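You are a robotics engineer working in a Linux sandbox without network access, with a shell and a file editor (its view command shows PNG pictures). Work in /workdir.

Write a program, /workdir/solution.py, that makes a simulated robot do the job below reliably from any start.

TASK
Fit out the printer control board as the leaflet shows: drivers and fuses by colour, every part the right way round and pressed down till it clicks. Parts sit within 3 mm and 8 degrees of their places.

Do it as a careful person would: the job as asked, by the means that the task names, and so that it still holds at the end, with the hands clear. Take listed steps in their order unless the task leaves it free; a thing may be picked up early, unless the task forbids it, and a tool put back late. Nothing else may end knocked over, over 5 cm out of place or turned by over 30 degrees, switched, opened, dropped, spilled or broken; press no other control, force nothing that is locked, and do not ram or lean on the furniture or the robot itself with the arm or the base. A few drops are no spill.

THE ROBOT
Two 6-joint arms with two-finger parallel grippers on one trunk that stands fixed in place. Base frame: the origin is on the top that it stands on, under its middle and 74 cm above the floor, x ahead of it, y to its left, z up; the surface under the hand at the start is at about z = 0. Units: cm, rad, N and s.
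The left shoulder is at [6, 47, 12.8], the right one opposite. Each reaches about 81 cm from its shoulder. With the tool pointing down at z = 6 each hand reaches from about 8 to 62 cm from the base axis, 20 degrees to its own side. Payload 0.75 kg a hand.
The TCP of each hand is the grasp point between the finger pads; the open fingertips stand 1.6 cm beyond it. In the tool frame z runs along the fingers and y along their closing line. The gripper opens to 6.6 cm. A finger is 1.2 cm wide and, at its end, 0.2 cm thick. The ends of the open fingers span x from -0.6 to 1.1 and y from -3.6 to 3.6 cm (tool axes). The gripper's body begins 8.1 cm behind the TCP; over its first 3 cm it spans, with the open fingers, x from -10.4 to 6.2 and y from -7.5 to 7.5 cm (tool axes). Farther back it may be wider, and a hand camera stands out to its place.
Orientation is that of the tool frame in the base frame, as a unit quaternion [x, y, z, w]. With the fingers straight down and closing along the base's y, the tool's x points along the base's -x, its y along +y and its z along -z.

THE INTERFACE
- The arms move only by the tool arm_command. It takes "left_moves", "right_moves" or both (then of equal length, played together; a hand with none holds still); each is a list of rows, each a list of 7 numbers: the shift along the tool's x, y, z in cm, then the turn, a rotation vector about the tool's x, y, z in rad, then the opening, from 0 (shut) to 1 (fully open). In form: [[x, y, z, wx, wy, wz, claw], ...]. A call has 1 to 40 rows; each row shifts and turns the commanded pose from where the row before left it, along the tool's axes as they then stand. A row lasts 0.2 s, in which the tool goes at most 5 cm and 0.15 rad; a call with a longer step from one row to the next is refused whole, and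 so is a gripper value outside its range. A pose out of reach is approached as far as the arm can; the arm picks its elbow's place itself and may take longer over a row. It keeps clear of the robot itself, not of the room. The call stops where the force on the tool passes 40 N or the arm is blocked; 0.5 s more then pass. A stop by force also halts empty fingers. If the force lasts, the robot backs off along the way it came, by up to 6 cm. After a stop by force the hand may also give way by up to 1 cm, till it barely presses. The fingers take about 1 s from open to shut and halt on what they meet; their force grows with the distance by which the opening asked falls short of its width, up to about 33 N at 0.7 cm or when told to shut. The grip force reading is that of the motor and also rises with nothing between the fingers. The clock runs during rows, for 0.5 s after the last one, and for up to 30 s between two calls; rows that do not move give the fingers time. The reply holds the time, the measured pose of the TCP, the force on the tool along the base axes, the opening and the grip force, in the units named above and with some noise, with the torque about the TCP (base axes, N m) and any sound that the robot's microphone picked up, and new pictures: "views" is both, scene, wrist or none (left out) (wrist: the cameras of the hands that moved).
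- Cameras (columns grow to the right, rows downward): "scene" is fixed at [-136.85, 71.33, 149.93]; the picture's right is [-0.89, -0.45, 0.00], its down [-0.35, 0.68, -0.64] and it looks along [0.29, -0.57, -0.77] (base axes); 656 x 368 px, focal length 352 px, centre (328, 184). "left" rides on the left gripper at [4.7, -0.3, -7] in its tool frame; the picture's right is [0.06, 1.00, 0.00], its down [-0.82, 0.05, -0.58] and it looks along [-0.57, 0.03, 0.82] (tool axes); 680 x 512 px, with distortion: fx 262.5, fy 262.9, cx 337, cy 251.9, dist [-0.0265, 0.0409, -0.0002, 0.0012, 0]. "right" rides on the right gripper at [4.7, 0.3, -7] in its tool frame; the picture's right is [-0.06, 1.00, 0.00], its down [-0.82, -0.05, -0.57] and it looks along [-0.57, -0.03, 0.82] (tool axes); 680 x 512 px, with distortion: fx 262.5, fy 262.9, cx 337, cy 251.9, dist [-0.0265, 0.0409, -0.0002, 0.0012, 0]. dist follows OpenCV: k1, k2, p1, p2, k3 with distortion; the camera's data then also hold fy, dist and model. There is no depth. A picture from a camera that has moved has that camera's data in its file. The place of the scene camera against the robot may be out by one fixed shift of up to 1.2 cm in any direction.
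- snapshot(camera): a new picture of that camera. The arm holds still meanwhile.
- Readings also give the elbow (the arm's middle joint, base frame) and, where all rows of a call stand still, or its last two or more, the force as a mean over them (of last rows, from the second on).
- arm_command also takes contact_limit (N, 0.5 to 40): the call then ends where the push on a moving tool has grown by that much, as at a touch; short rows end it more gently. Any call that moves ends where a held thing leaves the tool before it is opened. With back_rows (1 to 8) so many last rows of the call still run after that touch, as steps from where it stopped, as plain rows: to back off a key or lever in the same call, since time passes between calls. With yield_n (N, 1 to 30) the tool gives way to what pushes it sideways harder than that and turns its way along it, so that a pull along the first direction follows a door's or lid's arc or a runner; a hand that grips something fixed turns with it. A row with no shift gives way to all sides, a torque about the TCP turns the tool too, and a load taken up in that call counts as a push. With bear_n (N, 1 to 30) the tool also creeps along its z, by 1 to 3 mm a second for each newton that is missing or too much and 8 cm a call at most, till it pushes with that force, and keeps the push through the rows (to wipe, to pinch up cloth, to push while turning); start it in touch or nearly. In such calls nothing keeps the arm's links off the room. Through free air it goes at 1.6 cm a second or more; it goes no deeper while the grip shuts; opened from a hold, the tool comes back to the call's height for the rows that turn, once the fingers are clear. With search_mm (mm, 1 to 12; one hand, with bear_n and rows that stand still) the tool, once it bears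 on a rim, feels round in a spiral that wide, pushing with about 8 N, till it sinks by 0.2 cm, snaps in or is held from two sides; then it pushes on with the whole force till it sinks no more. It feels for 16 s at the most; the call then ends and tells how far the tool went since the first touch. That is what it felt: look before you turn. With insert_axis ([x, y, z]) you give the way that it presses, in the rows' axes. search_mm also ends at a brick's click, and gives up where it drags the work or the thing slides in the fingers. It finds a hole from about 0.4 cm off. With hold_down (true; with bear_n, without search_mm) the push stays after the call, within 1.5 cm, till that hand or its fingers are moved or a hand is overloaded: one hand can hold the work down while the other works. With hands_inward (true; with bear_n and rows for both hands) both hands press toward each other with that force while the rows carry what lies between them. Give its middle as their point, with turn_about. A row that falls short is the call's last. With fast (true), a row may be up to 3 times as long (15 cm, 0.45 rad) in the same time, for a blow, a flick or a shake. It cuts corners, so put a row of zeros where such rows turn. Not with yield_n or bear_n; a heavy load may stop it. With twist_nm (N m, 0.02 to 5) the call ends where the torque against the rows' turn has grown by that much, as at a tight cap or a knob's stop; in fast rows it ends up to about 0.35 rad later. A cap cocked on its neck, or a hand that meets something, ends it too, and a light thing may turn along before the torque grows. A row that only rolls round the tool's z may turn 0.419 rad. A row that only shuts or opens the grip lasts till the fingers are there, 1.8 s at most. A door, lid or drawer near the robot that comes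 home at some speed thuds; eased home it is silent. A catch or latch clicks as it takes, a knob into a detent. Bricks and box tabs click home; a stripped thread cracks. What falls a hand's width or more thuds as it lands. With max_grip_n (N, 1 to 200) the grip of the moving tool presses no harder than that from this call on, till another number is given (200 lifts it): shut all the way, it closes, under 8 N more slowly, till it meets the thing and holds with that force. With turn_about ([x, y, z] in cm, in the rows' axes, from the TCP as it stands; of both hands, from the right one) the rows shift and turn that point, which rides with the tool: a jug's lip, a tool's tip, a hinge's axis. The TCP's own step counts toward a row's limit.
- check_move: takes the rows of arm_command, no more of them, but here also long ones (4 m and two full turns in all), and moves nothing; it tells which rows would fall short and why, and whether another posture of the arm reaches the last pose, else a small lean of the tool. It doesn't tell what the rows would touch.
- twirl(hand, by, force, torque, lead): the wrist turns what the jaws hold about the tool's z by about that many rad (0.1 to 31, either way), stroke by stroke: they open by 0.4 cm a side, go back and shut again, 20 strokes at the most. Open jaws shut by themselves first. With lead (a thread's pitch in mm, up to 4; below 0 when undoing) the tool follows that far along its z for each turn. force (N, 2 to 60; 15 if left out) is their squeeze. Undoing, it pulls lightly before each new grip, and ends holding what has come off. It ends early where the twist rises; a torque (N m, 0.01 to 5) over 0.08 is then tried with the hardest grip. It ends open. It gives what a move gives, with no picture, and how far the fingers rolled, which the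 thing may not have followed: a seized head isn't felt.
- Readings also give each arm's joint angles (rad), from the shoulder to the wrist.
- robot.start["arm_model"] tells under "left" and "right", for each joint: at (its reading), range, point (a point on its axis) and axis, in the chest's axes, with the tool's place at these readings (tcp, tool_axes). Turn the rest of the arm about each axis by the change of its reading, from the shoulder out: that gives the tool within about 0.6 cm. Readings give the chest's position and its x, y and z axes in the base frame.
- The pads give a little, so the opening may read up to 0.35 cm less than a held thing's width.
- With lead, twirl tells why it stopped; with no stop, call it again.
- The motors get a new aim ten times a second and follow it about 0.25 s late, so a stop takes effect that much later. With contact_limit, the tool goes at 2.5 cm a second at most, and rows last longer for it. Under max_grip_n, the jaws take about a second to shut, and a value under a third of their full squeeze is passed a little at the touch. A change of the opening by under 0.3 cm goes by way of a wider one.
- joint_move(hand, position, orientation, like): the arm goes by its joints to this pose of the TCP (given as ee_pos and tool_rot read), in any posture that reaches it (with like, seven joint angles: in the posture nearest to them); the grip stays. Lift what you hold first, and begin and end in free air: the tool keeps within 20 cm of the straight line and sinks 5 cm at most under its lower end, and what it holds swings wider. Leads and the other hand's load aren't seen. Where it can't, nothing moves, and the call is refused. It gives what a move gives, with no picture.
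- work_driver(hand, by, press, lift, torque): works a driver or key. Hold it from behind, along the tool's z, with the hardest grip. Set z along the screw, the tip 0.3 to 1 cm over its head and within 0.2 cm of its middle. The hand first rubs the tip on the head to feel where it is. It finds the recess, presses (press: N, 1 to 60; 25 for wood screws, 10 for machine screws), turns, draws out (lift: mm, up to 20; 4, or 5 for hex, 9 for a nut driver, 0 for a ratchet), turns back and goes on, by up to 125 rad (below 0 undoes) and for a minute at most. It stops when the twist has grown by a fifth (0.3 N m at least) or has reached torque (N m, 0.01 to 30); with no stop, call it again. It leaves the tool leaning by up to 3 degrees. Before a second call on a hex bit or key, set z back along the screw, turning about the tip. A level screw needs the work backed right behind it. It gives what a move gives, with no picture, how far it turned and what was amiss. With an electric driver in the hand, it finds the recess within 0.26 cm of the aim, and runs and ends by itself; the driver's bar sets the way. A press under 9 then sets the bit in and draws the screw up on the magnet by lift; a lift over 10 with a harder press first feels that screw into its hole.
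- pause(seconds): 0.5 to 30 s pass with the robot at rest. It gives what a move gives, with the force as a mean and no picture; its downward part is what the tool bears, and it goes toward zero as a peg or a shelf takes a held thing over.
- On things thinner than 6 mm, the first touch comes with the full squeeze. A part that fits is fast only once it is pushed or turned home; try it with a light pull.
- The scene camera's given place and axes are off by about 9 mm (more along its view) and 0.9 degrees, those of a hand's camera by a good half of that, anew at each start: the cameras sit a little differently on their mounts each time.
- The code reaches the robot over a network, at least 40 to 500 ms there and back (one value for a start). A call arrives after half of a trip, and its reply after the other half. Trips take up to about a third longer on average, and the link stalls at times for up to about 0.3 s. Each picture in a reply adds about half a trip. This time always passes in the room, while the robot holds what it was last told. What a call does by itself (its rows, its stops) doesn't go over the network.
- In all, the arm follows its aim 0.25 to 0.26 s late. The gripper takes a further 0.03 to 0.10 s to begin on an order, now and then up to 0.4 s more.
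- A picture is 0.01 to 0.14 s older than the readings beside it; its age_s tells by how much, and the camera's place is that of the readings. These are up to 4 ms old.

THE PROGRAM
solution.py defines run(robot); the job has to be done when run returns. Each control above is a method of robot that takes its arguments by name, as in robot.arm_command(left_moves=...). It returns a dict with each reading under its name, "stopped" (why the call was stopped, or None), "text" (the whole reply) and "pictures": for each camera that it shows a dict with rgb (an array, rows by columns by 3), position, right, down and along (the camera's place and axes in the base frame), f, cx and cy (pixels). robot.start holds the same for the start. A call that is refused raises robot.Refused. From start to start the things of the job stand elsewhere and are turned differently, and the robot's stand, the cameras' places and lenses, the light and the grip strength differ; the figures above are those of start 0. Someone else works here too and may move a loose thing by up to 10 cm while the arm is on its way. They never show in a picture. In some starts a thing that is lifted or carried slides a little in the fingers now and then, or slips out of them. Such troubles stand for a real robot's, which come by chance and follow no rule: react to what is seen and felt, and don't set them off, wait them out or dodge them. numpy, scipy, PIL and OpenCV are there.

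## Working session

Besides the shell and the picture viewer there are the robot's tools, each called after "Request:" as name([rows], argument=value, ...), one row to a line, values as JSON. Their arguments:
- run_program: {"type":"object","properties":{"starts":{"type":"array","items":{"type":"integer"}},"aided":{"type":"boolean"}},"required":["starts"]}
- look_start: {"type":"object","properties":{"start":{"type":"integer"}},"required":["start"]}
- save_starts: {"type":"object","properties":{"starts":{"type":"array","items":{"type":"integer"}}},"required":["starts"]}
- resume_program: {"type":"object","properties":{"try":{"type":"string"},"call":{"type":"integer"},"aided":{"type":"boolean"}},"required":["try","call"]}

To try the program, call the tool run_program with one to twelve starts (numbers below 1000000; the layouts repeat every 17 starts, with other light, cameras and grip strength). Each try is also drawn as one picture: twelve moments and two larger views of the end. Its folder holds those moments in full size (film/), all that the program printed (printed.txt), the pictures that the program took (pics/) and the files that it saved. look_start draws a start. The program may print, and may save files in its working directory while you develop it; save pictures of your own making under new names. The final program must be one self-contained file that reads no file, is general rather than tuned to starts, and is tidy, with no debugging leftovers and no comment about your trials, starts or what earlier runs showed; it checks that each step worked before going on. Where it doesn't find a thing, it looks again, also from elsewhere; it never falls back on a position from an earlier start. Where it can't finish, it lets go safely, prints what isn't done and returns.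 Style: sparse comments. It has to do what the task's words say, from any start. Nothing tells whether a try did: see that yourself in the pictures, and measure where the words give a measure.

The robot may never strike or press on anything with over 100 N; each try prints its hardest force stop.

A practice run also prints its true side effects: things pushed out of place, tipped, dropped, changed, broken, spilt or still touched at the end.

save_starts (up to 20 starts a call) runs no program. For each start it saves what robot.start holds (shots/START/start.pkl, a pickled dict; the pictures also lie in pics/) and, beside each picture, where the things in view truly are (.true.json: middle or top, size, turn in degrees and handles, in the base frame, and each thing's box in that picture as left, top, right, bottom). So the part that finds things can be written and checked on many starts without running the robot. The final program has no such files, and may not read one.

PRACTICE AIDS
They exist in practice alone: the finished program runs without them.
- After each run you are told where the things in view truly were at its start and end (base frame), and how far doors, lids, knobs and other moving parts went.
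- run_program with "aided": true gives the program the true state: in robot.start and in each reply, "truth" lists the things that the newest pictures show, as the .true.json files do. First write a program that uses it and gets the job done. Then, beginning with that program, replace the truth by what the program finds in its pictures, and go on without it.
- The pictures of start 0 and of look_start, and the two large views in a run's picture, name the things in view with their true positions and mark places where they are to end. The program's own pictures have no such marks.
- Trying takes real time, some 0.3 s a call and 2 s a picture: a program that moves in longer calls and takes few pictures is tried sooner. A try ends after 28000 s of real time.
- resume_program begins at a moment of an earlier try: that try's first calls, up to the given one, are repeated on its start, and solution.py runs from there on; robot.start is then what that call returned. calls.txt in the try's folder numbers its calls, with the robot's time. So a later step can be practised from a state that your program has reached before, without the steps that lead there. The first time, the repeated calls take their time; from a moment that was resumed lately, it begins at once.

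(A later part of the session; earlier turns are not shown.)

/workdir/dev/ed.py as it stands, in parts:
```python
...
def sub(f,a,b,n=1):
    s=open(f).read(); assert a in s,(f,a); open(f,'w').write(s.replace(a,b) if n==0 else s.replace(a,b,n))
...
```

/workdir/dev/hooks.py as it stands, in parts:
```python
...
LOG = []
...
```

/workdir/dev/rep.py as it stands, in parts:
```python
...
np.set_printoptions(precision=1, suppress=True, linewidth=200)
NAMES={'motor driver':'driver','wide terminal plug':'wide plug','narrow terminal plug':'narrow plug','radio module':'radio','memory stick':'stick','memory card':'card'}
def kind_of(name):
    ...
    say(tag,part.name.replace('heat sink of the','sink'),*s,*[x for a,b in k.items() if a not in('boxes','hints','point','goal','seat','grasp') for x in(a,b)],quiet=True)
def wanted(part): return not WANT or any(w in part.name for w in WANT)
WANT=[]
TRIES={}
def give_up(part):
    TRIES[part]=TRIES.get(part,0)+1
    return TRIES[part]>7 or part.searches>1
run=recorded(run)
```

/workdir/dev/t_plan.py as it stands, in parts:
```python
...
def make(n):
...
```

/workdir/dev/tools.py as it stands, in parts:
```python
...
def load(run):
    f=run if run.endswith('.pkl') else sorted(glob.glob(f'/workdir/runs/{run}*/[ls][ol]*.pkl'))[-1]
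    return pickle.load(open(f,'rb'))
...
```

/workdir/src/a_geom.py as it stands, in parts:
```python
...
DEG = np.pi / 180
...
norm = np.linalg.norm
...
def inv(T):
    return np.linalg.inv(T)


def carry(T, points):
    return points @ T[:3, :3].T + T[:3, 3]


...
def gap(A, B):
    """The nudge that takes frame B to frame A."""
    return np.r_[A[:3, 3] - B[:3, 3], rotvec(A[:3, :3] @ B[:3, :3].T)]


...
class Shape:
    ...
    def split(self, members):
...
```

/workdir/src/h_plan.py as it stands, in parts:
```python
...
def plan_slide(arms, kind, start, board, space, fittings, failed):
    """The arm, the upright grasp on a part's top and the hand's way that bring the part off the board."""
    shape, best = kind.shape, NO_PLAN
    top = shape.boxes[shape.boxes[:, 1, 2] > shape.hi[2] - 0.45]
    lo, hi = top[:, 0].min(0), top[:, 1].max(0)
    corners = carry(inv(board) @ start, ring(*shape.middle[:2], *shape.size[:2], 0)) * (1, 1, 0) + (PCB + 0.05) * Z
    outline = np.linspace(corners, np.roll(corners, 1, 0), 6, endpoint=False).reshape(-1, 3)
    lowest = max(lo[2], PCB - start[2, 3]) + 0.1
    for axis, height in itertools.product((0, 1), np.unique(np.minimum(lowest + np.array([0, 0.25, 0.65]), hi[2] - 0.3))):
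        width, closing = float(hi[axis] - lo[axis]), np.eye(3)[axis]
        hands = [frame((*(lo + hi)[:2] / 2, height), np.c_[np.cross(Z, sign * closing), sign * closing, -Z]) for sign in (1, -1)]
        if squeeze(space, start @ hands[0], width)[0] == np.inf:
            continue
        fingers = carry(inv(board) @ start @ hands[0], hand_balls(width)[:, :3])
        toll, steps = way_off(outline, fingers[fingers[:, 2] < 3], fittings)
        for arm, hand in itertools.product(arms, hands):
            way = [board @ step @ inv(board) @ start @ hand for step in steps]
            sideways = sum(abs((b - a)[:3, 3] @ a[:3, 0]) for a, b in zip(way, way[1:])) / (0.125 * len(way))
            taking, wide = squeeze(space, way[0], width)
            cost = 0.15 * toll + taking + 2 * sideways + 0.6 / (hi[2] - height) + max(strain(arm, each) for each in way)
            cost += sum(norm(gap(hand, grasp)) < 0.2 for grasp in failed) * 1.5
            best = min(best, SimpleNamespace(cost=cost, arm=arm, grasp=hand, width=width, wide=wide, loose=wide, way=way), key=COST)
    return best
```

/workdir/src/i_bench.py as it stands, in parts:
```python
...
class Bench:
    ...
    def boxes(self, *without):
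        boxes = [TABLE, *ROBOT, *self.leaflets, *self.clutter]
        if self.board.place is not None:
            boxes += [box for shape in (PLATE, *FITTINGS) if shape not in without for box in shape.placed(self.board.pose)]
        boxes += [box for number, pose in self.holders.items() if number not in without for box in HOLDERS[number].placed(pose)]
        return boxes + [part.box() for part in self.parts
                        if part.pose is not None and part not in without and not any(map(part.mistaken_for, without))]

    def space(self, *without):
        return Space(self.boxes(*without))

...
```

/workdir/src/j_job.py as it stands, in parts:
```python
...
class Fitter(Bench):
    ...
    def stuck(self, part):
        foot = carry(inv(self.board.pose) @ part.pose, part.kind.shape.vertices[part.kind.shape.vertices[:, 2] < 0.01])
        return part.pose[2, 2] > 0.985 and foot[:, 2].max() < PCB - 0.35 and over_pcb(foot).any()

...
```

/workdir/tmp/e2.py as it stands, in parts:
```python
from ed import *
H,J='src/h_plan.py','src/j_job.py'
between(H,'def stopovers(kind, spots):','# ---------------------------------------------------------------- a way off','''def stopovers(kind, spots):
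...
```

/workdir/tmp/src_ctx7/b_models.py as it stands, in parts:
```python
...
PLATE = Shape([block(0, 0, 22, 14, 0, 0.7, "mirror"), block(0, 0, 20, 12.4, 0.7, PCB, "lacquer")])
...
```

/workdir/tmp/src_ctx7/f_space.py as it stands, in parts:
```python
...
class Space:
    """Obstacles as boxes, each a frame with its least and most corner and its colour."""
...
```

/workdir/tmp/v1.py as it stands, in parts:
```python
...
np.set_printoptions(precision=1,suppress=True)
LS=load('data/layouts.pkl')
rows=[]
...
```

View /workdir/tmp/v.png

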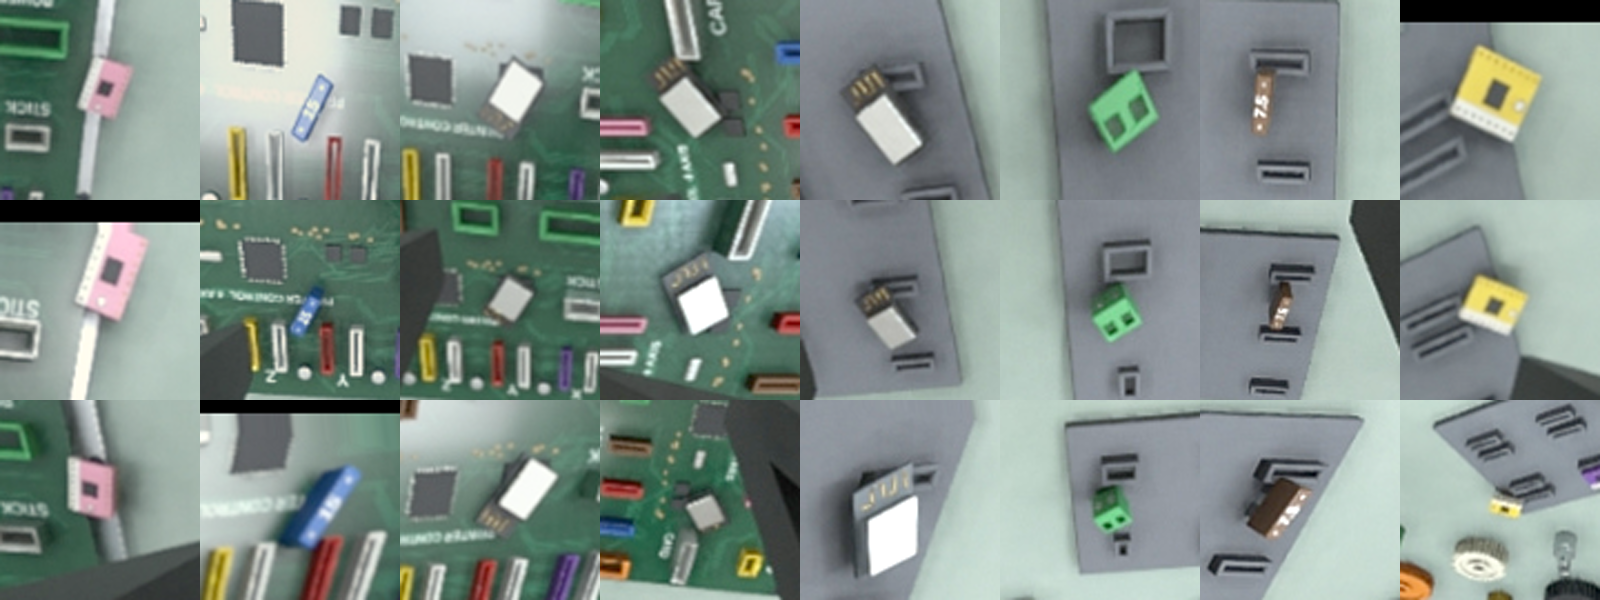

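```bash
cd /workdir; cat > dev/t_slide.py <<'EOF'
from t_plan import *
for n in map(int,sys.argv[1].split(',')):
    F=make(n); B=F.board.pose
    for p in F.parts:
        if p.pose is not None and F.stuck(p):
            t0=time.process_time()
            fit=Space([(inv(B)@T,lo,hi,c) for T,lo,hi,c in F.boxes(p,PLATE)[1:] if norm(carry(T,np.add(lo,hi)/2)-p.middle)<14])
            pl=plan_slide(F.arms,p.kind,p.pose,B,F.space(p),fit,[])
            print(n,'SLIDE %s %.1f'%(p.name,pl.cost)+(' %s w%.1f tip%s n%d %s turn %.0f'%(pl.arm.side,pl.width,pl.grasp[:3,3]*10,len(pl.way),'->'.join(str((inv(B)@w)[:2,3]) for w in pl.way[::12]+pl.way[-1:]),gap(pl.way[-1],pl.way[0])[5]/DEG) if pl.cost<np.inf else '')+' %.0fs;'%(time.process_time()-t0))
            p.pose=None
EOF
./py dev/t_slide.py 0,1,2,5,7,8,12,15,16; for d in 016_start12 017_start1 017_start2 018_start5 020_start5; do echo == $d; head -c 1500 runs/$d/printed.txt; done
```

```text
0 SLIDE blue fuse 3.9 right w1.9 tip[ 0.   0.  14.8] n37 [ 6.8 -1.8]->[ 8.2 -1.5]->[ 9.7 -1.4]->[11.2 -1.4]->[11.2 -1.4] turn -15 4s;
1 SLIDE pink driver inf 0s;
2 SLIDE blue fuse 4.2 left w1.9 tip[ 0.   0.  14.8] n71 [-2.8  1.6]->[-3.8  1.2]->[-5.3  1.3]->[-6.8  1.3]->[-8.3  1.3]->[-9.8  1.3]->[-11.1   1.3] turn -60 3s;
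5 SLIDE radio 23.2 left w1.7 tip[-3.7  0.  10.7] n70 [-4.3 -0.3]->[-4.9  0.9]->[-6.2  1.2]->[-7.7  1.2]->[-9.2  1.2]->[-10.7   1.2]->[-11.9   1.2] turn -60 6s;
5 SLIDE blue fuse 4.1 right w1.9 tip[ 0.   0.  14.8] n44 [ 6.  -2.2]->[ 6.8 -3.5]->[ 6.9 -5. ]->[ 6.9 -6.5]->[ 6.9 -7.3] turn -15 2s;
5 SLIDE relay 1.9 right w1.5 tip[ 0.   0.  15.9] n11 [ 2.5 -6.1]->[ 2.5 -7.4] turn 0 8s;
7 SLIDE blue fuse 5.4 right w1.9 tip[ 0.   0.  14.8] n32 [ 4.2 -3.9]->[ 4.3 -4.9]->[ 4.3 -6.4]->[ 4.3 -7.3] turn -45 2s;
8 SLIDE brown fuse 5.8 right w1.9 tip[ 0.   0.  14.8] n34 [-0.7  3.5]->[-0.9  4.9]->[-0.9  6.2]->[-0.9  7. ] turn 60 4s;
12 SLIDE radio 5.8 right w1.7 tip[-3.7  0.  10.7] n66 [3.9 0.4]->[4.7 1.5]->[6.  1.7]->[7.5 1.8]->[9.  1.9]->[10.5  1.9]->[11.2  1.9] turn -30 6s;
15 SLIDE brown fuse 2.7 right w1.9 tip[ 0.   0.  10.8] n9 [10.   0.1]->[11.   0.1] turn 0 5s;
15 SLIDE blue fuse 5.9 right w1.9 tip[ 0.   0.  14.8] n24 [ 7.4 -4.7]->[ 6.9 -5.9]->[ 6.9 -7.3] turn 15 2s;
16 SLIDE relay 1.8 right w2.0 tip[ 0.   0.  15.9] n8 [10.5 -1.4]->[11.3 -1.4] turn 0 7s;
== 016_start12
radio module [23.89 -7.15  1.76] [ 0.52 -0.85 -0.12] [-0.85 -0.52 -0.  ]
0.0 [-0. -0. -0. -0.  0. -0.] [1. 4. 8.] [-0.29, 0.15, 0.05] 1.48 ([24.3, -7.6, 1.5], -55.0, 1, [0.7, 2.3]) 
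0.4 [ 0.  0. -0. -1.  0. -0.] [ -7. -11.  12.] [0.08, 0.18, -0.06] 1.48 ([24.3, -7.6, 1.5], -56.0, 1, [0.8, 2.3]) 
0.8 [ 1.  1. -0. -1.  0. -0.] [ -6. -17.  15.] [-0.06, -0.07, 0.01] 1.48 ([24.3, -7.6, 1.5], -56.0, 0, [0.8, 2.3]) 
1.2 [ 1.  2. -1. -2.  1. -1.] [-10. -23.  20.] [-0.16, 0.12, -0.11] 1.48 ([24.4, -7.4, 1.5], -56.0, 1, [0.8, 2.3]) 
1.6 [ 2.  4. -2. -2.  1. -1.] [-11. -23.  21.] [-0.4, 0.2, -0.07] 1.49 ([24.5, -7.3, 1.5], -56.0, 2, [0.7, 2.3]) 
2.0 [ 3.  6. -2. -2.  1. -1.] [ -9. -25.  21.] [-0.54, 0.05, -0.09] 1.48 ([24.6, -7.1, 1.5], -57.0, 2, [0.7, 2.3]) 
8 [ 3.  8. -2. -1.  0.  6.] [-3. -9. 19.] [-0.58, 0.01, -0.09] 1.49 ([24.7, -6.9, 1.5], -50.0, 1, [0.8, 2.3]) 
16 [ 4.  8. -1. -1.  1. 14.] [ -7. -15.  14.] [0.08, -0.21, -0.31] 1.48 ([24.7, -6.8, 1.5], -42.0, 1, [0.8, 2.3]) 
0 [ 4. 10. -2. -1. -0.  0.] [5. 6. 6.] [-0.3, 0.25, 0.06] 1.49 ([24.8, -6.7, 1.5], -54.0, 0, [0.8, 2.3]) 
-16 [  5.  11.  -1.  -0.  -0. -16.] [ 6. 11.  3.] [-0.26, 0.21, 0.05] 1.49 ([24.8, -6.7, 1.5], -70.0, 1, [0.8, 2.3]) 
calls 11 pics 10 real 23 cpu 0
== 017_start1
calls 149 pics 3 real 225 cpu 1
== 017_start2
Traceback (most recent call last):
  File "solution.py", line 1023, in run
    job(Recorder(robot))
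    ~~~^^^^^^^^^^^^^^^^^
  File "solution.py", line 1095, in job
    a.read(robot.arm_command(**{a.side+'_moves':rows+[[0]*6+[1.]]})); note('lag',name=name,p=p,lag=a.aim-a.joints,J=a.jacobian())
           ~~~~~~~~~~~~~~~~~^^^^^^^^^^^^^^^^^^^^^^^^^^^^^^^^^^^^^^^
  File "solution.py", line 1013, in call
    reply = getattr(self.robot, name)(**args)
Refused: row 2 steps farther than a row can; nothing moved

calls 36 pics 3 real 48 cpu 0
== 018_start5
relay [23.18 -6.94  2.38] [-0.97  0.23 -0.02] [ 0.23  0.97 -0.02]
6 8 17 [-4.  0.  0. -0.  1. -1.] [ 3. -5. -8.] 1.9 ([22.7, -6.1, 2.1], 167.0, 1, [0.7, 3.6]) 
6 16 33 [-22.  11.   4.   1.   1.   2.] [-1. -4. -0.] 0.0 ([22.6, -6.1, 2.1], 168.0, 1, [0.7, 3.6]) stopped in row 19 (right hand): the held thing left the tool; the commanded pose is now the measured one
12 8 17 [-58.   8.  -4.  -0.   2.   3.] [ 2.  8. -5.] 0.0 ([22.6, -6.1, 2.1], 168.0, 1, [0.7, 3.6]) 
12 16 33 [-94.   4.  -2.  -1.   2.   3.] [ 1.  7. -2.] 0.0 ([22.6, -6.1, 2.1], 168.0, 1, [0.7, 3.6]) 
12 16 33 [-131.    2.   -3.   -0.    2.    3.] [ 1. 13. -2.] 0.0 
16 16 33 [-177.   -0.   -2.   -1.    2.    4.] [ 0.  3. -4.] 0.0 
calls 7 pics 6 real 29 cpu 0
== 020_start5
relay [23.18 -6.94  2.38] [-0.97  0.23 -0.02] [ 0.23  0.97 -0.02]
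1.45
12 4 12 [-2. -1. -0. -0. -0. -0.] [12.  4. -9.] 1.44 ([22.6, -6.1, 2.1], 168.0, 2, [0.7, 3.6]) 
18 4 12 [-3. -1. -0. -0.  0. -0.] [19.  5. -6.] 1.45 ([22.4, -6.2, 2.1], 168.0, 3, [0.6, 3.6]) 
18 8 21 [-7. -2.  0. -0.  0. -1.] [18.  4. -5.] 1.48 ([22.1, -6.2, 2.1], 168.0, 5, [0.6, 3.6]) 
24 4 12 [-77.  13.  -1.  -1.   3.   6.] [ 1.  8. -2.] 1.48 ([15.0, -4.8, 2.0], 174.0, 2, [0.5, 3.5]) 
calls 10 pics 4 real 29 cpu 0
```

```bash
cd /workdir; cat > tmp/e3.py <<'EOF'
from ed import *
H,J='src/h_plan.py','src/j_job.py'
sub(H,'''    for axis, height in itertools.product((0, 1), np.unique(np.minimum(lowest + np.array([0, 0.25, 0.65]), hi[2] - 0.3))):
''','''    for axis, height in itertools.product((0, 1), {max(min(lowest + up, hi[2] - 0.3), lowest) for up in (0, 0.25, 0.65)}):
''')
import pickle,numpy as np
LS=pickle.load(open('data/layouts.pkl','rb'))
W={0:['pink driver','brown'],1:['pink driver','narrow','relay'],2:['blue fuse','brown'],5:['radio','blue fuse','relay'],7:['blue fuse'],8:['brown'],9:[],11:['brown'],12:['radio','pink driver'],13:['radio'],14:['yellow driver','pink driver'],15:['brown','blue fuse'],16:['narrow','relay']}
tab={n:{t['name']:[round(float(x),1) for x in t['centre'][:2]] for t in LS[n] if 'motor driver' in t['name'] or t['name'].endswith('fuse') or 'relay' in t['name']} for n in range(17)}
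open('dev/only.py','w').write('''TAB=%r
W=%r
def wanted(part):
    T=[t for e in LOG[:24] for t in e.get('truth') or []]
    n=max(TAB,key=lambda n:sum(t['name'] in TAB[n] and norm(np.subtract(t['centre'][:2],TAB[n][t['name']]))<0.3 for t in T))
    return any(w in part.name for w in W[n]) and 'sink' not in part.name
'''%(tab,W))
for n in range(17): print(n,[(t['name'].replace(' motor','').replace(' terminal',''),t['tilt']) for t in LS[n] if t['tilt']>3 and any(k in t['name'] for k in('driver','plug','relay','radio','sink','memory')) and 'screw' not in t['name']])
EOF
./py tmp/e3.py; ./py dev/t_slide.py 1; ./py dev/build.py dev/hooks.py dev/rep.py dev/only.py; ./py dev/lint.py
```

```text
0 [('pink driver', 180)]
1 [('red driver', 28), ('narrow plug', 90), ('relay', 90)]
2 []
3 [('yellow driver', 31), ('wide plug', 14), ('narrow plug', 90)]
4 []
5 []
6 [('pink driver', 23), ('radio module', 42)]
7 [('red driver', 34)]
8 []
9 []
10 []
11 [('wide plug', 90)]
12 [('yellow driver', 27), ('pink driver', 180), ('relay', 90)]
13 [('radio module', 4)]
14 [('pink driver', 180)]
15 []
16 [('yellow driver', 34)]
1 SLIDE pink driver 4.0 left w1.5 tip[0.  0.  8.3] n6 [-10.6  -2.4]->[-11.2  -2.4] turn 0 2s;
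unused {'__getattr__'}
attrs? {'append', 'update'}
lines 2155 longest 4285
```

Request:
run_program(starts=[18,19,22,25,28,29,30,33], aided=true)

```text
start 18: the program ran to its end; ended at 742 s after 276 calls; force stops 0; side effects: none; picture: runs/023_start18/film.png
truly, at the start (base frame, cm): purple motor driver middle [30.5, 22.0, 1.2], turned -93.0 degrees; red motor driver middle [39.2, 16.2, 0.8], turned 68.0 degrees; yellow motor driver middle [38.0, 24.1, 1.2], turned 48.0 degrees; red fuse middle [22.4, -36.9, 0.3], turned -45.0 degrees; wide terminal plug middle [41.8, -19.2, 1.2], turned -138.0 degrees; narrow terminal plug middle [32.9, -31.0, 0.7], turned -144.0 degrees; relay middle [33.3, -10.2, 0.8], turned 42.0 degrees; radio module middle [29.5, -34.3, 0.8], turned -141.0 degrees; memory card middle [25.3, 22.5, 2.2], turned -93.0 degrees; heat sink middle [39.1, 4.2, 0.8], turned -123.0 degrees; driver holder middle [30.8, 19.6, 0.9], turned -93.0 degrees; retaining cap middle [33.2, 30.5, 0.8], turned -90.0 degrees; fuse holder middle [26.8, -22.9, 0.7], turned -83.0 degrees; idler gear middle [26.4, 32.5, 0.8], turned -90.0 degrees; leaflet middle [55.6, 3.4, 13.3], turned -92.0 degrees; spur gear middle [33.7, 37.5, 0.6], turned -90.0 degrees
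truly, at the end (base frame, cm): purple motor driver middle [30.5, 22.0, 1.2], turned -93.0 degrees; red motor driver middle [39.2, 16.2, 0.8], turned 68.0 degrees; yellow motor driver middle [38.0, 24.1, 1.2], turned 48.0 degrees; pink motor driver middle [27.1, -5.9, 2.0], turned -90.0 degrees; brown fuse middle [3.2, -19.5, 0.3], turned -133.0 degrees; red fuse middle [22.4, -36.9, 0.3], turned -45.0 degrees; blue fuse middle [15.3, -21.7, 0.3], turned 27.0 degrees; wide terminal plug middle [41.8, -6.4, 1.2], turned -90.0 degrees; narrow terminal plug middle [32.9, -31.0, 0.7], turned -144.0 degrees; radio module middle [29.5, -34.3, 0.8], turned -141.0 degrees; heat sink middle [39.1, 4.2, 0.8], turned -123.0 degrees; heat sink middle [12.0, -16.0, 0.8], turned 161.0 degrees; idler gear middle [26.4, 32.5, 0.8], turned -90.0 degrees; small gear middle [25.7, 39.5, 0.8], turned -90.0 degrees; spur gear middle [33.7, 37.5, 0.6], turned -90.0 degrees; retaining cap middle [33.2, 30.5, 0.8], turned -90.0 degrees
23 board [23.2 -3.6 -89.9] 6
121 TROUBLE narrow plug it did not go in
139 TROUBLE narrow plug the fingers met something
149 TROUBLE narrow plug the fingers met something
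173 TROUBLE narrow plug it did not go in
191 TROUBLE narrow plug the fingers met something
201 TROUBLE narrow plug the fingers met something
226 TROUBLE narrow plug it did not go in
Not fitted: the purple driver (not reached)
Not fitted: the red driver (not reached)
Not fitted: the yellow driver (not reached)
Not fitted: the heat sink of the purple driver (not reached)
Not fitted: the heat sink of the red driver (not reached)
Not fitted: the heat sink of the yellow driver (not reached)
Not fitted: the heat sink of the pink driver (not reached)
Not fitted: the radio (not reached)
Not fitted: the brown fuse (not reached)
Not fitted: the red fuse (not reached)
Not fitted: the blue fuse (not reached)
Not fitted: the wide plug (not reached)
Not fitted: the narrow plug (it did not go in)
Not fitted: the stick (not reached)
Not fitted: the card (not reached)
calls 277 pics 80 real 1149 cpu 168

start 19: the program ran to its end; ended at 361 s after 124 calls; force stops 0; side effects: none; picture: runs/023_start19/film.png
truly, at the start (base frame, cm): purple motor driver middle [24.4, 25.9, 0.6], turned 135.0 degrees; red motor driver middle [38.0, 2.2, 0.6], turned 167.0 degrees; yellow motor driver middle [38.5, 17.6, 0.6], turned 25.0 degrees; pink motor driver middle [26.3, 13.6, 1.2], turned -90.0 degrees; brown fuse middle [25.2, -17.1, 0.9], turned -69.0 degrees; blue fuse middle [25.3, -0.7, 1.7], turned 62.0 degrees; wide terminal plug middle [39.3, -2.1, 1.2], turned -51.0 degrees; relay middle [36.3, -7.2, 1.5], turned 19.0 degrees; radio module middle [26.0, -35.9, 0.8], turned 77.0 degrees; heat sink middle [41.1, 11.2, 0.8], turned 42.0 degrees; heat sink middle [30.7, -32.3, 0.8], turned -65.0 degrees; heat sink middle [33.8, 3.7, 0.8], turned -112.0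 degrees; driver holder middle [26.7, 16.0, 0.9], turned -90.0 degrees; leaflet middle [53.9, -13.8, 13.3], turned -88.0 degrees; fuse holder middle [29.2, -22.3, 0.7], turned -91.0 degrees; retaining cap middle [33.2, 30.5, 0.8], turned -90.0 degrees
truly, at the end (base frame, cm): red motor driver middle [38.0, 2.2, 0.6], turned 167.0 degrees; yellow motor driver middle [38.5, 17.6, 0.6], turned 25.0 degrees; pink motor driver middle [26.3, 13.6, 1.2], turned -90.0 degrees; brown fuse middle [19.9, -4.1, 2.4], turned 90.0 degrees; red fuse middle [3.4, -16.3, 0.3], turned 6.0 degrees; blue fuse middle [19.9, -9.1, 2.5], turned -90.0 degrees; wide terminal plug middle [39.3, -2.1, 1.2], turned -51.0 degrees; narrow terminal plug middle [8.2, -6.5, 1.2], turned 178.0 degrees; relay middle [36.3, -7.2, 1.5], turned 19.0 degrees; radio module middle [26.0, -35.9, 0.8], turned 77.0 degrees; memory card middle [21.1, 18.6, 2.2], turned -90.0 degrees; memory stick middle [21.1, 13.2, 2.9], turned -90.0 degrees; heat sink middle [12.1, 14.0, 0.8], turned -171.0 degrees; heat sink middle [41.1, 11.2, 0.8], turned 42.0 degrees; heat sink middle [30.7, -32.3, 0.8], turned -65.0 degrees; heat sink middle [33.8, 3.7, 0.8], turned -112.0 degrees
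23 board [24.4 -3.3 -89.5] 5
Not fitted: the purple driver (not reached)
Not fitted: the red driver (not reached)
Not fitted: the yellow driver (not reached)
Not fitted: the pink driver (not reached)
Not fitted: the heat sink of the purple driver (not reached)
Not fitted: the heat sink of the red driver (not reached)
Not fitted: the heat sink of the yellow driver (not reached)
Not fitted: the heat sink of the pink driver (not reached)
Not fitted: the radio (not reached)
Not fitted: the red fuse (not reached)
Not fitted: the wide plug (not reached)
Not fitted: the narrow plug (not reached)
Not fitted: the relay (not reached)
Not fitted: the stick (not reached)
Not fitted: the card (not reached)
calls 125 pics 40 real 744 cpu 104

start 22: the program ran to its end; ended at 914 s after 269 calls; force stops 1, the hardest at 40 N; side effects: none; picture: runs/023_start22/film.png
truly, at the start (base frame, cm): purple motor driver middle [26.0, 18.3, 1.2], turned -49.0 degrees; red motor driver middle [46.4, 1.1, 0.6], turned 74.0 degrees; yellow motor driver middle [43.7, 16.7, 0.6], turned -1.0 degrees; pink motor driver middle [30.3, 9.8, 0.6], turned 19.0 degrees; blue fuse middle [26.7, -9.6, 1.7], turned 115.0 degrees; wide terminal plug middle [45.9, -22.6, 1.2], turned -45.0 degrees; narrow terminal plug middle [26.7, -38.3, 1.2], turned -48.0 degrees; relay middle [22.7, -6.1, 2.1], turned 167.0 degrees; radio module middle [28.7, 0.6, 1.5], turned -30.0 degrees; heat sink middle [45.6, -7.4, 0.8], turned -71.0 degrees; heat sink middle [42.0, 2.2, 0.8], turned -11.0 degrees; heat sink middle [38.6, -6.4, 0.8], turned -19.0 degrees; driver holder middle [25.1, 17.8, 0.9], turned -86.0 degrees; fuse holder middle [31.7, -23.3, 0.7], turned -90.0 degrees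; retaining cap middle [38.2, 30.5, 0.8], turned -90.0 degrees; drive yoke middle [24.7, 29.8, 1.2], turned -90.0 degrees
truly, at the end (base frame, cm): purple motor driver middle [26.0, 18.3, 1.2], turned -49.0 degrees; red motor driver middle [46.4, 1.1, 0.6], turned 74.0 degrees; yellow motor driver middle [43.7, 16.7, 0.6], turned -1.0 degrees; pink motor driver middle [30.3, 9.8, 0.6], turned 19.0 degrees; red fuse middle [12.3, -18.1, 0.3], turned -125.0 degrees; blue fuse middle [24.9, -9.1, 2.4], turned 90.0 degrees; wide terminal plug middle [45.9, -22.6, 1.2], turned -45.0 degrees; narrow terminal plug middle [26.7, -38.3, 1.2], turned -48.0 degrees; relay middle [25.1, -11.9, 3.0], turned -90.0 degrees; radio module middle [29.2, 2.0, 1.5], turned -84.0 degrees; heat sink middle [45.6, -7.4, 0.8], turned -71.0 degrees; heat sink middle [42.0, 2.2, 0.8], turned -11.0 degrees; heat sink middle [38.6, -6.4, 0.8], turned -19.0 degrees; large gear middle [24.2, 38.0, 0.8], turned -90.0 degrees; small gear middle [30.7, 39.5, 0.8], turned -90.0 degrees; idler gear middle [31.4, 32.5, 0.8], turned -90.0 degrees
23 board [28.7 -3.1 -88.8] 6
53 STOP stopped in row 5 (left hand): the force on the tool passed its limit at 40 N (the readings [-1.0 5.2 1.1]
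54 TROUBLE radio it is stuck
68 TROUBLE radio the grip was wrong
82 TROUBLE radio the grip was wrong
92 TROUBLE radio the grip was wrong
105 TROUBLE radio the grip was wrong
117 TROUBLE radio the grip was wrong
130 TROUBLE radio the grip was wrong
Not fitted: the purple driver (not reached)
Not fitted: the red driver (not reached)
Not fitted: the yellow driver (not reached)
Not fitted: the pink driver (not reached)
Not fitted: the heat sink of the purple driver (not reached)
Not fitted: the heat sink of the red driver (not reached)
Not fitted: the heat sink of the yellow driver (not reached)
Not fitted: the heat sink of the pink driver (not reached)
Not fitted: the radio (the grip was wrong)
Not fitted: the brown fuse (not reached)
Not fitted: the red fuse (not reached)
Not fitted: the wide plug (not reached)
Not fitted: the narrow plug (not reached)
Not fitted: the stick (not reached)
Not fitted: the card (not reached)
calls 270 pics 83 real 1284 cpu 189

start 25: the program ran to its end; ended at 533 s after 151 calls; force stops 0; side effects: none; picture: runs/023_start25/film.png
truly, at the start (base frame, cm): purple motor driver middle [38.2, 25.2, 0.6], turned 172.0 degrees; red motor driver middle [42.2, 7.1, 0.6], turned 105.0 degrees; yellow motor driver middle [39.6, 13.4, 0.6], turned -68.0 degrees; pink motor driver middle [27.0, 8.7, 0.6], turned 109.0 degrees; brown fuse middle [27.2, -2.7, 1.7], turned -88.0 degrees; wide terminal plug middle [22.7, -17.3, 1.2], turned -178.0 degrees; narrow terminal plug middle [34.0, -6.3, 1.2], turned -47.0 degrees; relay middle [36.5, 3.3, 1.5], turned -52.0 degrees; radio module middle [36.9, -14.6, 0.8], turned -78.0 degrees; heat sink middle [32.6, -2.6, 0.8], turned 158.0 degrees; heat sink middle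 [39.7, -23.6, 0.8], turned -33.0 degrees; retaining cap middle [33.2, 30.5, 0.8], turned -90.0 degrees; spur gear middle [33.7, 37.5, 0.6], turned -90.0 degrees; idler gear middle [26.4, 32.5, 0.8], turned -90.0 degrees; fuse holder middle [26.7, -23.3, 0.7], turned -90.0 degrees; driver holder middle [26.7, 16.0, 0.9], turned -90.0 degrees
truly, at the end (base frame, cm): purple motor driver middle [38.2, 25.2, 0.6], turned 172.0 degrees; red motor driver middle [42.2, 7.1, 0.6], turned 105.0 degrees; yellow motor driver middle [39.6, 13.4, 0.6], turned -68.0 degrees; pink motor driver middle [27.0, 8.7, 0.6], turned 109.0 degrees; brown fuse middle [27.2, -2.7, 1.7], turned -88.0 degrees; blue fuse middle [10.4, -13.3, 0.3], turned 137.0 degrees; wide terminal plug middle [22.7, -17.3, 1.2], turned -178.0 degrees; narrow terminal plug middle [34.0, -6.3, 1.2], turned -47.0 degrees; relay middle [34.7, 1.8, 0.8], turned 53.0 degrees; radio module middle [36.9, -14.6, 0.8], turned -78.0 degrees; memory card middle [21.1, 18.6, 2.2], turned -90.0 degrees; memory stick middle [21.1, 13.2, 2.9], turned -90.0 degrees; heat sink middle [15.9, 10.8, 0.8], turned 29.0 degrees; heat sink middle [32.6, -2.6, 0.8], turned 158.0 degrees; heat sink middle [39.7, -23.6, 0.8], turned -33.0 degrees; idler gear middle [26.4, 32.5, 0.8], turned -90.0 degrees
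23 board [24.5 -3.8 -89.9] 6
59 TROUBLE relay not found
88 TROUBLE brown fuse it did not go in
103 TROUBLE brown fuse it has moved
116 TROUBLE brown fuse the grip was wrong
130 TROUBLE brown fuse the grip was wrong
137 TROUBLE brown fuse it has moved
149 TROUBLE brown fuse the grip was wrong
Not fitted: the purple driver (not reached)
Not fitted: the red driver (not reached)
Not fitted: the yellow driver (not reached)
Not fitted: the pink driver (not reached)
Not fitted: the heat sink of the purple driver (not reached)
Not fitted: the heat sink of the red driver (not reached)
Not fitted: the heat sink of the yellow driver (not reached)
Not fitted: the heat sink of the pink driver (not reached)
Not fitted: the radio (not reached)
Not fitted: the brown fuse (the grip was wrong)
Not fitted: the red fuse (not reached)
Not fitted: the blue fuse (not reached)
Not fitted: the wide plug (not reached)
Not fitted: the narrow plug (not reached)
Not fitted: the relay (not found)
Not fitted: the stick (not reached)
Not fitted: the card (not reached)
calls 152 pics 84 real 1018 cpu 216

start 28: the program ran to its end; ended at 490 s after 137 calls; force stops 0; side effects: none; picture: runs/023_start28/film.png
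truly, at the start (base frame, cm): red motor driver middle [40.2, 9.8, 0.6], turned 123.0 degrees; yellow motor driver middle [26.2, 24.6, 0.6], turned 176.0 degrees; pink motor driver middle [25.7, 12.4, 1.2], turned -92.0 degrees; wide terminal plug middle [31.0, -18.4, 0.7], turned -6.0 degrees; narrow terminal plug middle [34.7, -2.1, 1.2], turned -13.0 degrees; relay middle [37.5, -5.8, 1.5], turned 48.0 degrees; heat sink middle [42.2, -21.6, 0.8], turned -65.0 degrees; heat sink middle [35.3, -26.8, 0.8], turned -175.0 degrees; driver holder middle [26.2, 14.8, 0.9], turned -92.0 degrees; retaining cap middle [33.2, 30.5, 0.8], turned -90.0 degrees; fuse holder middle [24.3, -25.4, 0.7], turned -93.0 degrees; idler gear middle [26.4, 32.5, 0.8], turned -90.0 degrees; leaflet middle [56.4, -7.8, 13.3], turned -94.0 degrees; spur gear middle [33.7, 37.5, 0.6], turned -90.0 degrees; small gear middle [25.7, 39.5, 0.8], turned -90.0 degrees; large gear middle [19.2, 38.0, 0.8], turned -90.0 degrees
truly, at the end (base frame, cm): purple motor driver middle [25.9, 17.2, 1.2], turned -92.0 degrees; red motor driver middle [40.2, 9.8, 0.6], turned 123.0 degrees; yellow motor driver middle [26.2, 24.6, 0.6], turned 176.0 degrees; pink motor driver middle [25.7, 12.4, 1.2], turned -92.0 degrees; red fuse middle [12.9, -33.0, 0.3], turned -128.0 degrees; wide terminal plug middle [31.0, -18.4, 0.7], turned -6.0 degrees; narrow terminal plug middle [34.7, -2.1, 1.2], turned -13.0 degrees; relay middle [35.6, -8.4, 0.8], turned -134.0 degrees; radio module middle [11.5, 0.6, 0.8], turned -176.0 degrees; memory card middle [20.6, 17.6, 2.2], turned -92.0 degrees; memory stick middle [20.5, 12.2, 2.9], turned -92.0 degrees; heat sink middle [42.2, -21.6, 0.8], turned -65.0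 degrees; heat sink middle [9.6, -22.5, 0.8], turned 40.0 degrees; heat sink middle [35.3, -26.8, 0.8], turned -175.0 degrees; idler gear middle [26.4, 32.5, 0.8], turned -90.0 degrees; small gear middle [25.7, 39.5, 0.8], turned -90.0 degrees
23 board [24.0 -3.3 -88.9] 6
43 TROUBLE brown fuse it has moved
55 TROUBLE brown fuse it slipped out
75 TROUBLE brown fuse it has moved
106 TROUBLE brown fuse the grip was wrong
Not fitted: the purple driver (not reached)
Not fitted: the red driver (not reached)
Not fitted: the yellow driver (not reached)
Not fitted: the pink driver (not reached)
Not fitted: the heat sink of the purple driver (not reached)
Not fitted: the heat sink of the red driver (not reached)
Not fitted: the heat sink of the yellow driver (not reached)
Not fitted: the heat sink of the pink driver (not reached)
Not fitted: the radio (not reached)
Not fitted: the red fuse (not reached)
Not fitted: the blue fuse (not reached)
Not fitted: the wide plug (not reached)
Not fitted: the narrow plug (not reached)
Not fitted: the relay (not reached)
Not fitted: the stick (not reached)
Not fitted: the card (not reached)
calls 138 pics 88 real 900 cpu 147

start 29: the program ran to its end; ended at 627 s after 194 calls; force stops 1, the hardest at 40 N; side effects: none; picture: runs/023_start29/film.png
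truly, at the start (base frame, cm): purple motor driver middle [28.1, 21.0, 1.2], turned -117.0 degrees; red motor driver middle [42.5, 5.4, 0.6], turned 94.0 degrees; yellow motor driver middle [35.2, 15.0, 0.9], turned -100.0 degrees; pink motor driver middle [20.5, 13.9, 0.6], turned 27.0 degrees; brown fuse middle [26.4, -32.3, 0.3], turned 128.0 degrees; wide terminal plug middle [41.2, -8.5, 1.2], turned 86.0 degrees; radio module middle [24.3, -7.6, 1.5], turned -55.0 degrees; memory card middle [23.5, 23.5, 2.2], turned -117.0 degrees; memory stick middle [21.1, 18.7, 2.9], turned -117.0 degrees; heat sink middle [42.9, 10.2, 0.8], turned -88.0 degrees; heat sink middle [35.9, -3.8, 0.8], turned -98.0 degrees; heat sink middle [39.5, -14.3, 0.8], turned 75.0 degrees; heat sink middle [35.2, 4.1, 0.8], turned 156.0 degrees; driver holder middle [27.4, 18.7, 0.9], turned -117.0 degrees; fuse holder middle [26.7, -23.3, 0.7], turned -90.0 degrees; retaining cap middle [33.2, 30.5, 0.8], turned -90.0 degrees
truly, at the end (base frame, cm): purple motor driver middle [28.1, 21.0, 1.2], turned -117.0 degrees; red motor driver middle [42.5, 5.4, 0.6], turned 94.0 degrees; yellow motor driver middle [42.0, 15.2, 0.6], turned -112.0 degrees; pink motor driver middle [27.1, -5.9, 2.0], turned -90.0 degrees; brown fuse middle [26.4, -32.3, 0.3], turned 128.0 degrees; red fuse middle [3.3, -22.9, 0.3], turned -172.0 degrees; wide terminal plug middle [41.2, -8.5, 1.2], turned 86.0 degrees; narrow terminal plug middle [11.5, -31.3, 1.2], turned -118.0 degrees; relay middle [15.0, -17.3, 0.8], turned 90.0 degrees; radio module middle [27.3, -10.7, 2.2], turned -90.0 degrees; memory card middle [23.5, 23.5, 2.2], turned -117.0 degrees; memory stick middle [21.1, 18.7, 2.9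], turned -117.0 degrees; heat sink middle [42.9, 10.2, 0.8], turned -88.0 degrees; heat sink middle [35.9, -3.8, 0.8], turned -98.0 degrees; heat sink middle [39.5, -14.3, 0.8], turned 75.0 degrees; heat sink middle [35.2, 4.1, 0.8], turned 156.0 degrees
23 board [23.8 -3.8 -90.1] 5
55 TROUBLE yellow driver not found
155 STOP stopped in row 4 (right hand): the force on the tool passed its limit at 40 N (the reading [-8.2 -8.4 1.8]
Not fitted: the purple driver (not reached)
Not fitted: the red driver (not reached)
Not fitted: the yellow driver (not found)
Not fitted: the heat sink of the purple driver (not reached)
Not fitted: the heat sink of the red driver (not reached)
Not fitted: the heat sink of the yellow driver (not reached)
Not fitted: the heat sink of the pink driver (not reached)
Not fitted: the brown fuse (not reached)
Not fitted: the red fuse (not reached)
Not fitted: the blue fuse (not reached)
Not fitted: the wide plug (not reached)
Not fitted: the narrow plug (not reached)
Not fitted: the relay (not reached)
Not fitted: the stick (not reached)
Not fitted: the card (not reached)
calls 195 pics 77 real 1140 cpu 230

start 30: the program ran to its end; ended at 570 s after 108 calls; force stops 0; side effects: none; picture: runs/023_start30/film.png
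truly, at the start (base frame, cm): purple motor driver middle [32.5, 21.1, 0.6], turned 66.0 degrees; red motor driver middle [27.3, 17.4, 0.6], turned -137.0 degrees; yellow motor driver middle [45.5, 21.8, 0.6], turned 100.0 degrees; pink motor driver middle [32.2, 12.8, 0.6], turned -88.0 degrees; red fuse middle [24.6, -32.6, 0.3], turned 46.0 degrees; wide terminal plug middle [37.7, -16.1, 1.2], turned 13.0 degrees; relay middle [34.0, -35.8, 1.5], turned -109.0 degrees; radio module middle [21.4, -22.3, 1.4], turned -67.0 degrees; heat sink middle [34.0, -8.2, 0.8], turned -58.0 degrees; heat sink middle [40.4, 4.2, 0.8], turned 58.0 degrees; heat sink middle [43.4, -1.6, 0.8], turned 117.0 degrees; fuse holder middle [26.7, -23.3, 0.7], turned -90.0 degrees; retaining cap middle [33.2, 30.5, 0.8], turned -90.0 degrees; idler gear middle [26.4, 32.5, 0.8], turned -90.0 degrees; driver holder middle [14.2, 18.5, 0.9], turned -68.0 degrees; leaflet middle [56.6, -4.7, 13.3], turned -89.0 degrees
truly, at the end (base frame, cm): purple motor driver middle [32.5, 21.1, 0.6], turned 66.0 degrees; red motor driver middle [27.3, 17.4, 0.6], turned -137.0 degrees; yellow motor driver middle [45.5, 21.8, 0.6], turned 100.0 degrees; pink motor driver middle [32.2, 12.8, 0.6], turned -88.0 degrees; brown fuse middle [8.0, -22.3, 0.3], turned -142.0 degrees; red fuse middle [24.6, -32.6, 0.3], turned 46.0 degrees; blue fuse middle [6.5, -6.1, 0.3], turned 113.0 degrees; wide terminal plug middle [37.7, -16.1, 1.2], turned 13.0 degrees; narrow terminal plug middle [15.1, -5.2, 1.2], turned 80.0 degrees; relay middle [34.0, -35.8, 1.5], turned -109.0 degrees; memory card middle [8.0, 18.7, 2.2], turned -68.0 degrees; memory stick middle [10.1, 13.7, 2.9], turned -68.0 degrees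; heat sink middle [34.0, -8.2, 0.8], turned -58.0 degrees; heat sink middle [40.4, 4.2, 0.8], turned 58.0 degrees; heat sink middle [43.4, -1.6, 0.8], turned 117.0 degrees; heat sink middle [12.8, -0.5, 0.8], turned 117.0 degrees
23 board [24.3 -3.0 -89.1] 6
50 TROUBLE radio the grip was wrong
58 TROUBLE radio it has moved
72 TROUBLE radio the grip was wrong
80 TROUBLE radio it has moved
94 TROUBLE radio the grip was wrong
106 TROUBLE radio the grip was wrong
Not fitted: the purple driver (not reached)
Not fitted: the red driver (not reached)
Not fitted: the yellow driver (not reached)
Not fitted: the pink driver (not reached)
Not fitted: the heat sink of the purple driver (not reached)
Not fitted: the heat sink of the red driver (not reached)
Not fitted: the heat sink of the yellow driver (not reached)
Not fitted: the heat sink of the pink driver (not reached)
Not fitted: the radio (the grip was wrong)
Not fitted: the brown fuse (not reached)
Not fitted: the red fuse (not reached)
Not fitted: the blue fuse (not reached)
Not fitted: the wide plug (not reached)
Not fitted: the narrow plug (not reached)
Not fitted: the relay (not reached)
Not fitted: the stick (not reached)
Not fitted: the card (not reached)
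calls 109 pics 65 real 1075 cpu 282

start 33: the program ran to its end; ended at 298 s after 100 calls; force stops 0; side effects: none; picture: runs/023_start33/film.png
truly, at the start (base frame, cm): red motor driver middle [31.7, 13.6, 1.2], turned -90.0 degrees; yellow motor driver middle [35.1, 18.0, 1.0], turned -66.0 degrees; pink motor driver middle [35.3, 4.9, 0.6], turned -135.0 degrees; blue fuse middle [21.6, -21.5, 0.6], turned 0.0 degrees; narrow terminal plug middle [35.7, -25.5, 1.8], turned 29.0 degrees; relay middle [22.3, -13.9, 2.1], turned -159.0 degrees; radio module middle [41.7, -15.1, 0.8], turned -153.0 degrees; memory stick middle [21.1, 13.2, 2.9], turned -90.0 degrees; heat sink middle [35.8, -0.1, 0.8], turned -31.0 degrees; heat sink middle [40.1, -11.1, 0.8], turned 15.0 degrees; heat sink middle [34.5, -8.8, 0.8], turned -117.0 degrees; driver holder middle [26.7, 16.0, 0.9], turned -90.0 degrees; fuse holder middle [29.9, -24.1, 0.7], turned -90.0 degrees; leaflet middle [55.5, -4.2, 13.3], turned -88.0 degrees; retaining cap middle [33.2, 30.5, 0.8], turned -90.0 degrees; idler gear middle [26.4, 32.5, 0.8], turned -90.0 degrees
truly, at the end (base frame, cm): purple motor driver middle [10.0, 17.2, 0.6], turned 30.0 degrees; red motor driver middle [31.7, 13.6, 1.2], turned -90.0 degrees; yellow motor driver middle [35.1, 18.0, 1.0], turned -66.0 degrees; pink motor driver middle [35.3, 4.9, 0.6], turned -135.0 degrees; brown fuse middle [7.7, -19.8, 0.3], turned -63.0 degrees; red fuse middle [16.1, -26.6, 0.3], turned 126.0 degrees; blue fuse middle [21.6, -21.5, 0.6], turned 0.0 degrees; narrow terminal plug middle [19.7, -0.7, 2.6], turned -90.0 degrees; relay middle [20.1, -11.9, 3.0], turned -90.0 degrees; radio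 module middle [41.7, -15.1, 0.8], turned -153.0 degrees; heat sink middle [35.8, -0.1, 0.8], turned -31.0 degrees; heat sink middle [40.1, -11.1, 0.8], turned 15.0 degrees; heat sink middle [34.5, -8.8, 0.8], turned -117.0 degrees; idler gear middle [26.4, 32.5, 0.8], turned -90.0 degrees; spur gear middle [33.7, 37.5, 0.6], turned -90.0 degrees; retaining cap middle [33.2, 30.5, 0.8], turned -90.0 degrees
23 board [23.0 -3.3 -89.8] 6
Not fitted: the purple driver (not reached)
Not fitted: the red driver (not reached)
Not fitted: the yellow driver (not reached)
Not fitted: the pink driver (not reached)
Not fitted: the heat sink of the purple driver (not reached)
Not fitted: the heat sink of the red driver (not reached)
Not fitted: the heat sink of the yellow driver (not reached)
Not fitted: the heat sink of the pink driver (not reached)
Not fitted: the radio (not reached)
Not fitted: the brown fuse (not reached)
Not fitted: the red fuse (not reached)
Not fitted: the blue fuse (not reached)
Not fitted: the wide plug (not reached)
Not fitted: the stick (not reached)
Not fitted: the card (not reached)
calls 101 pics 44 real 678 cpu 112
```

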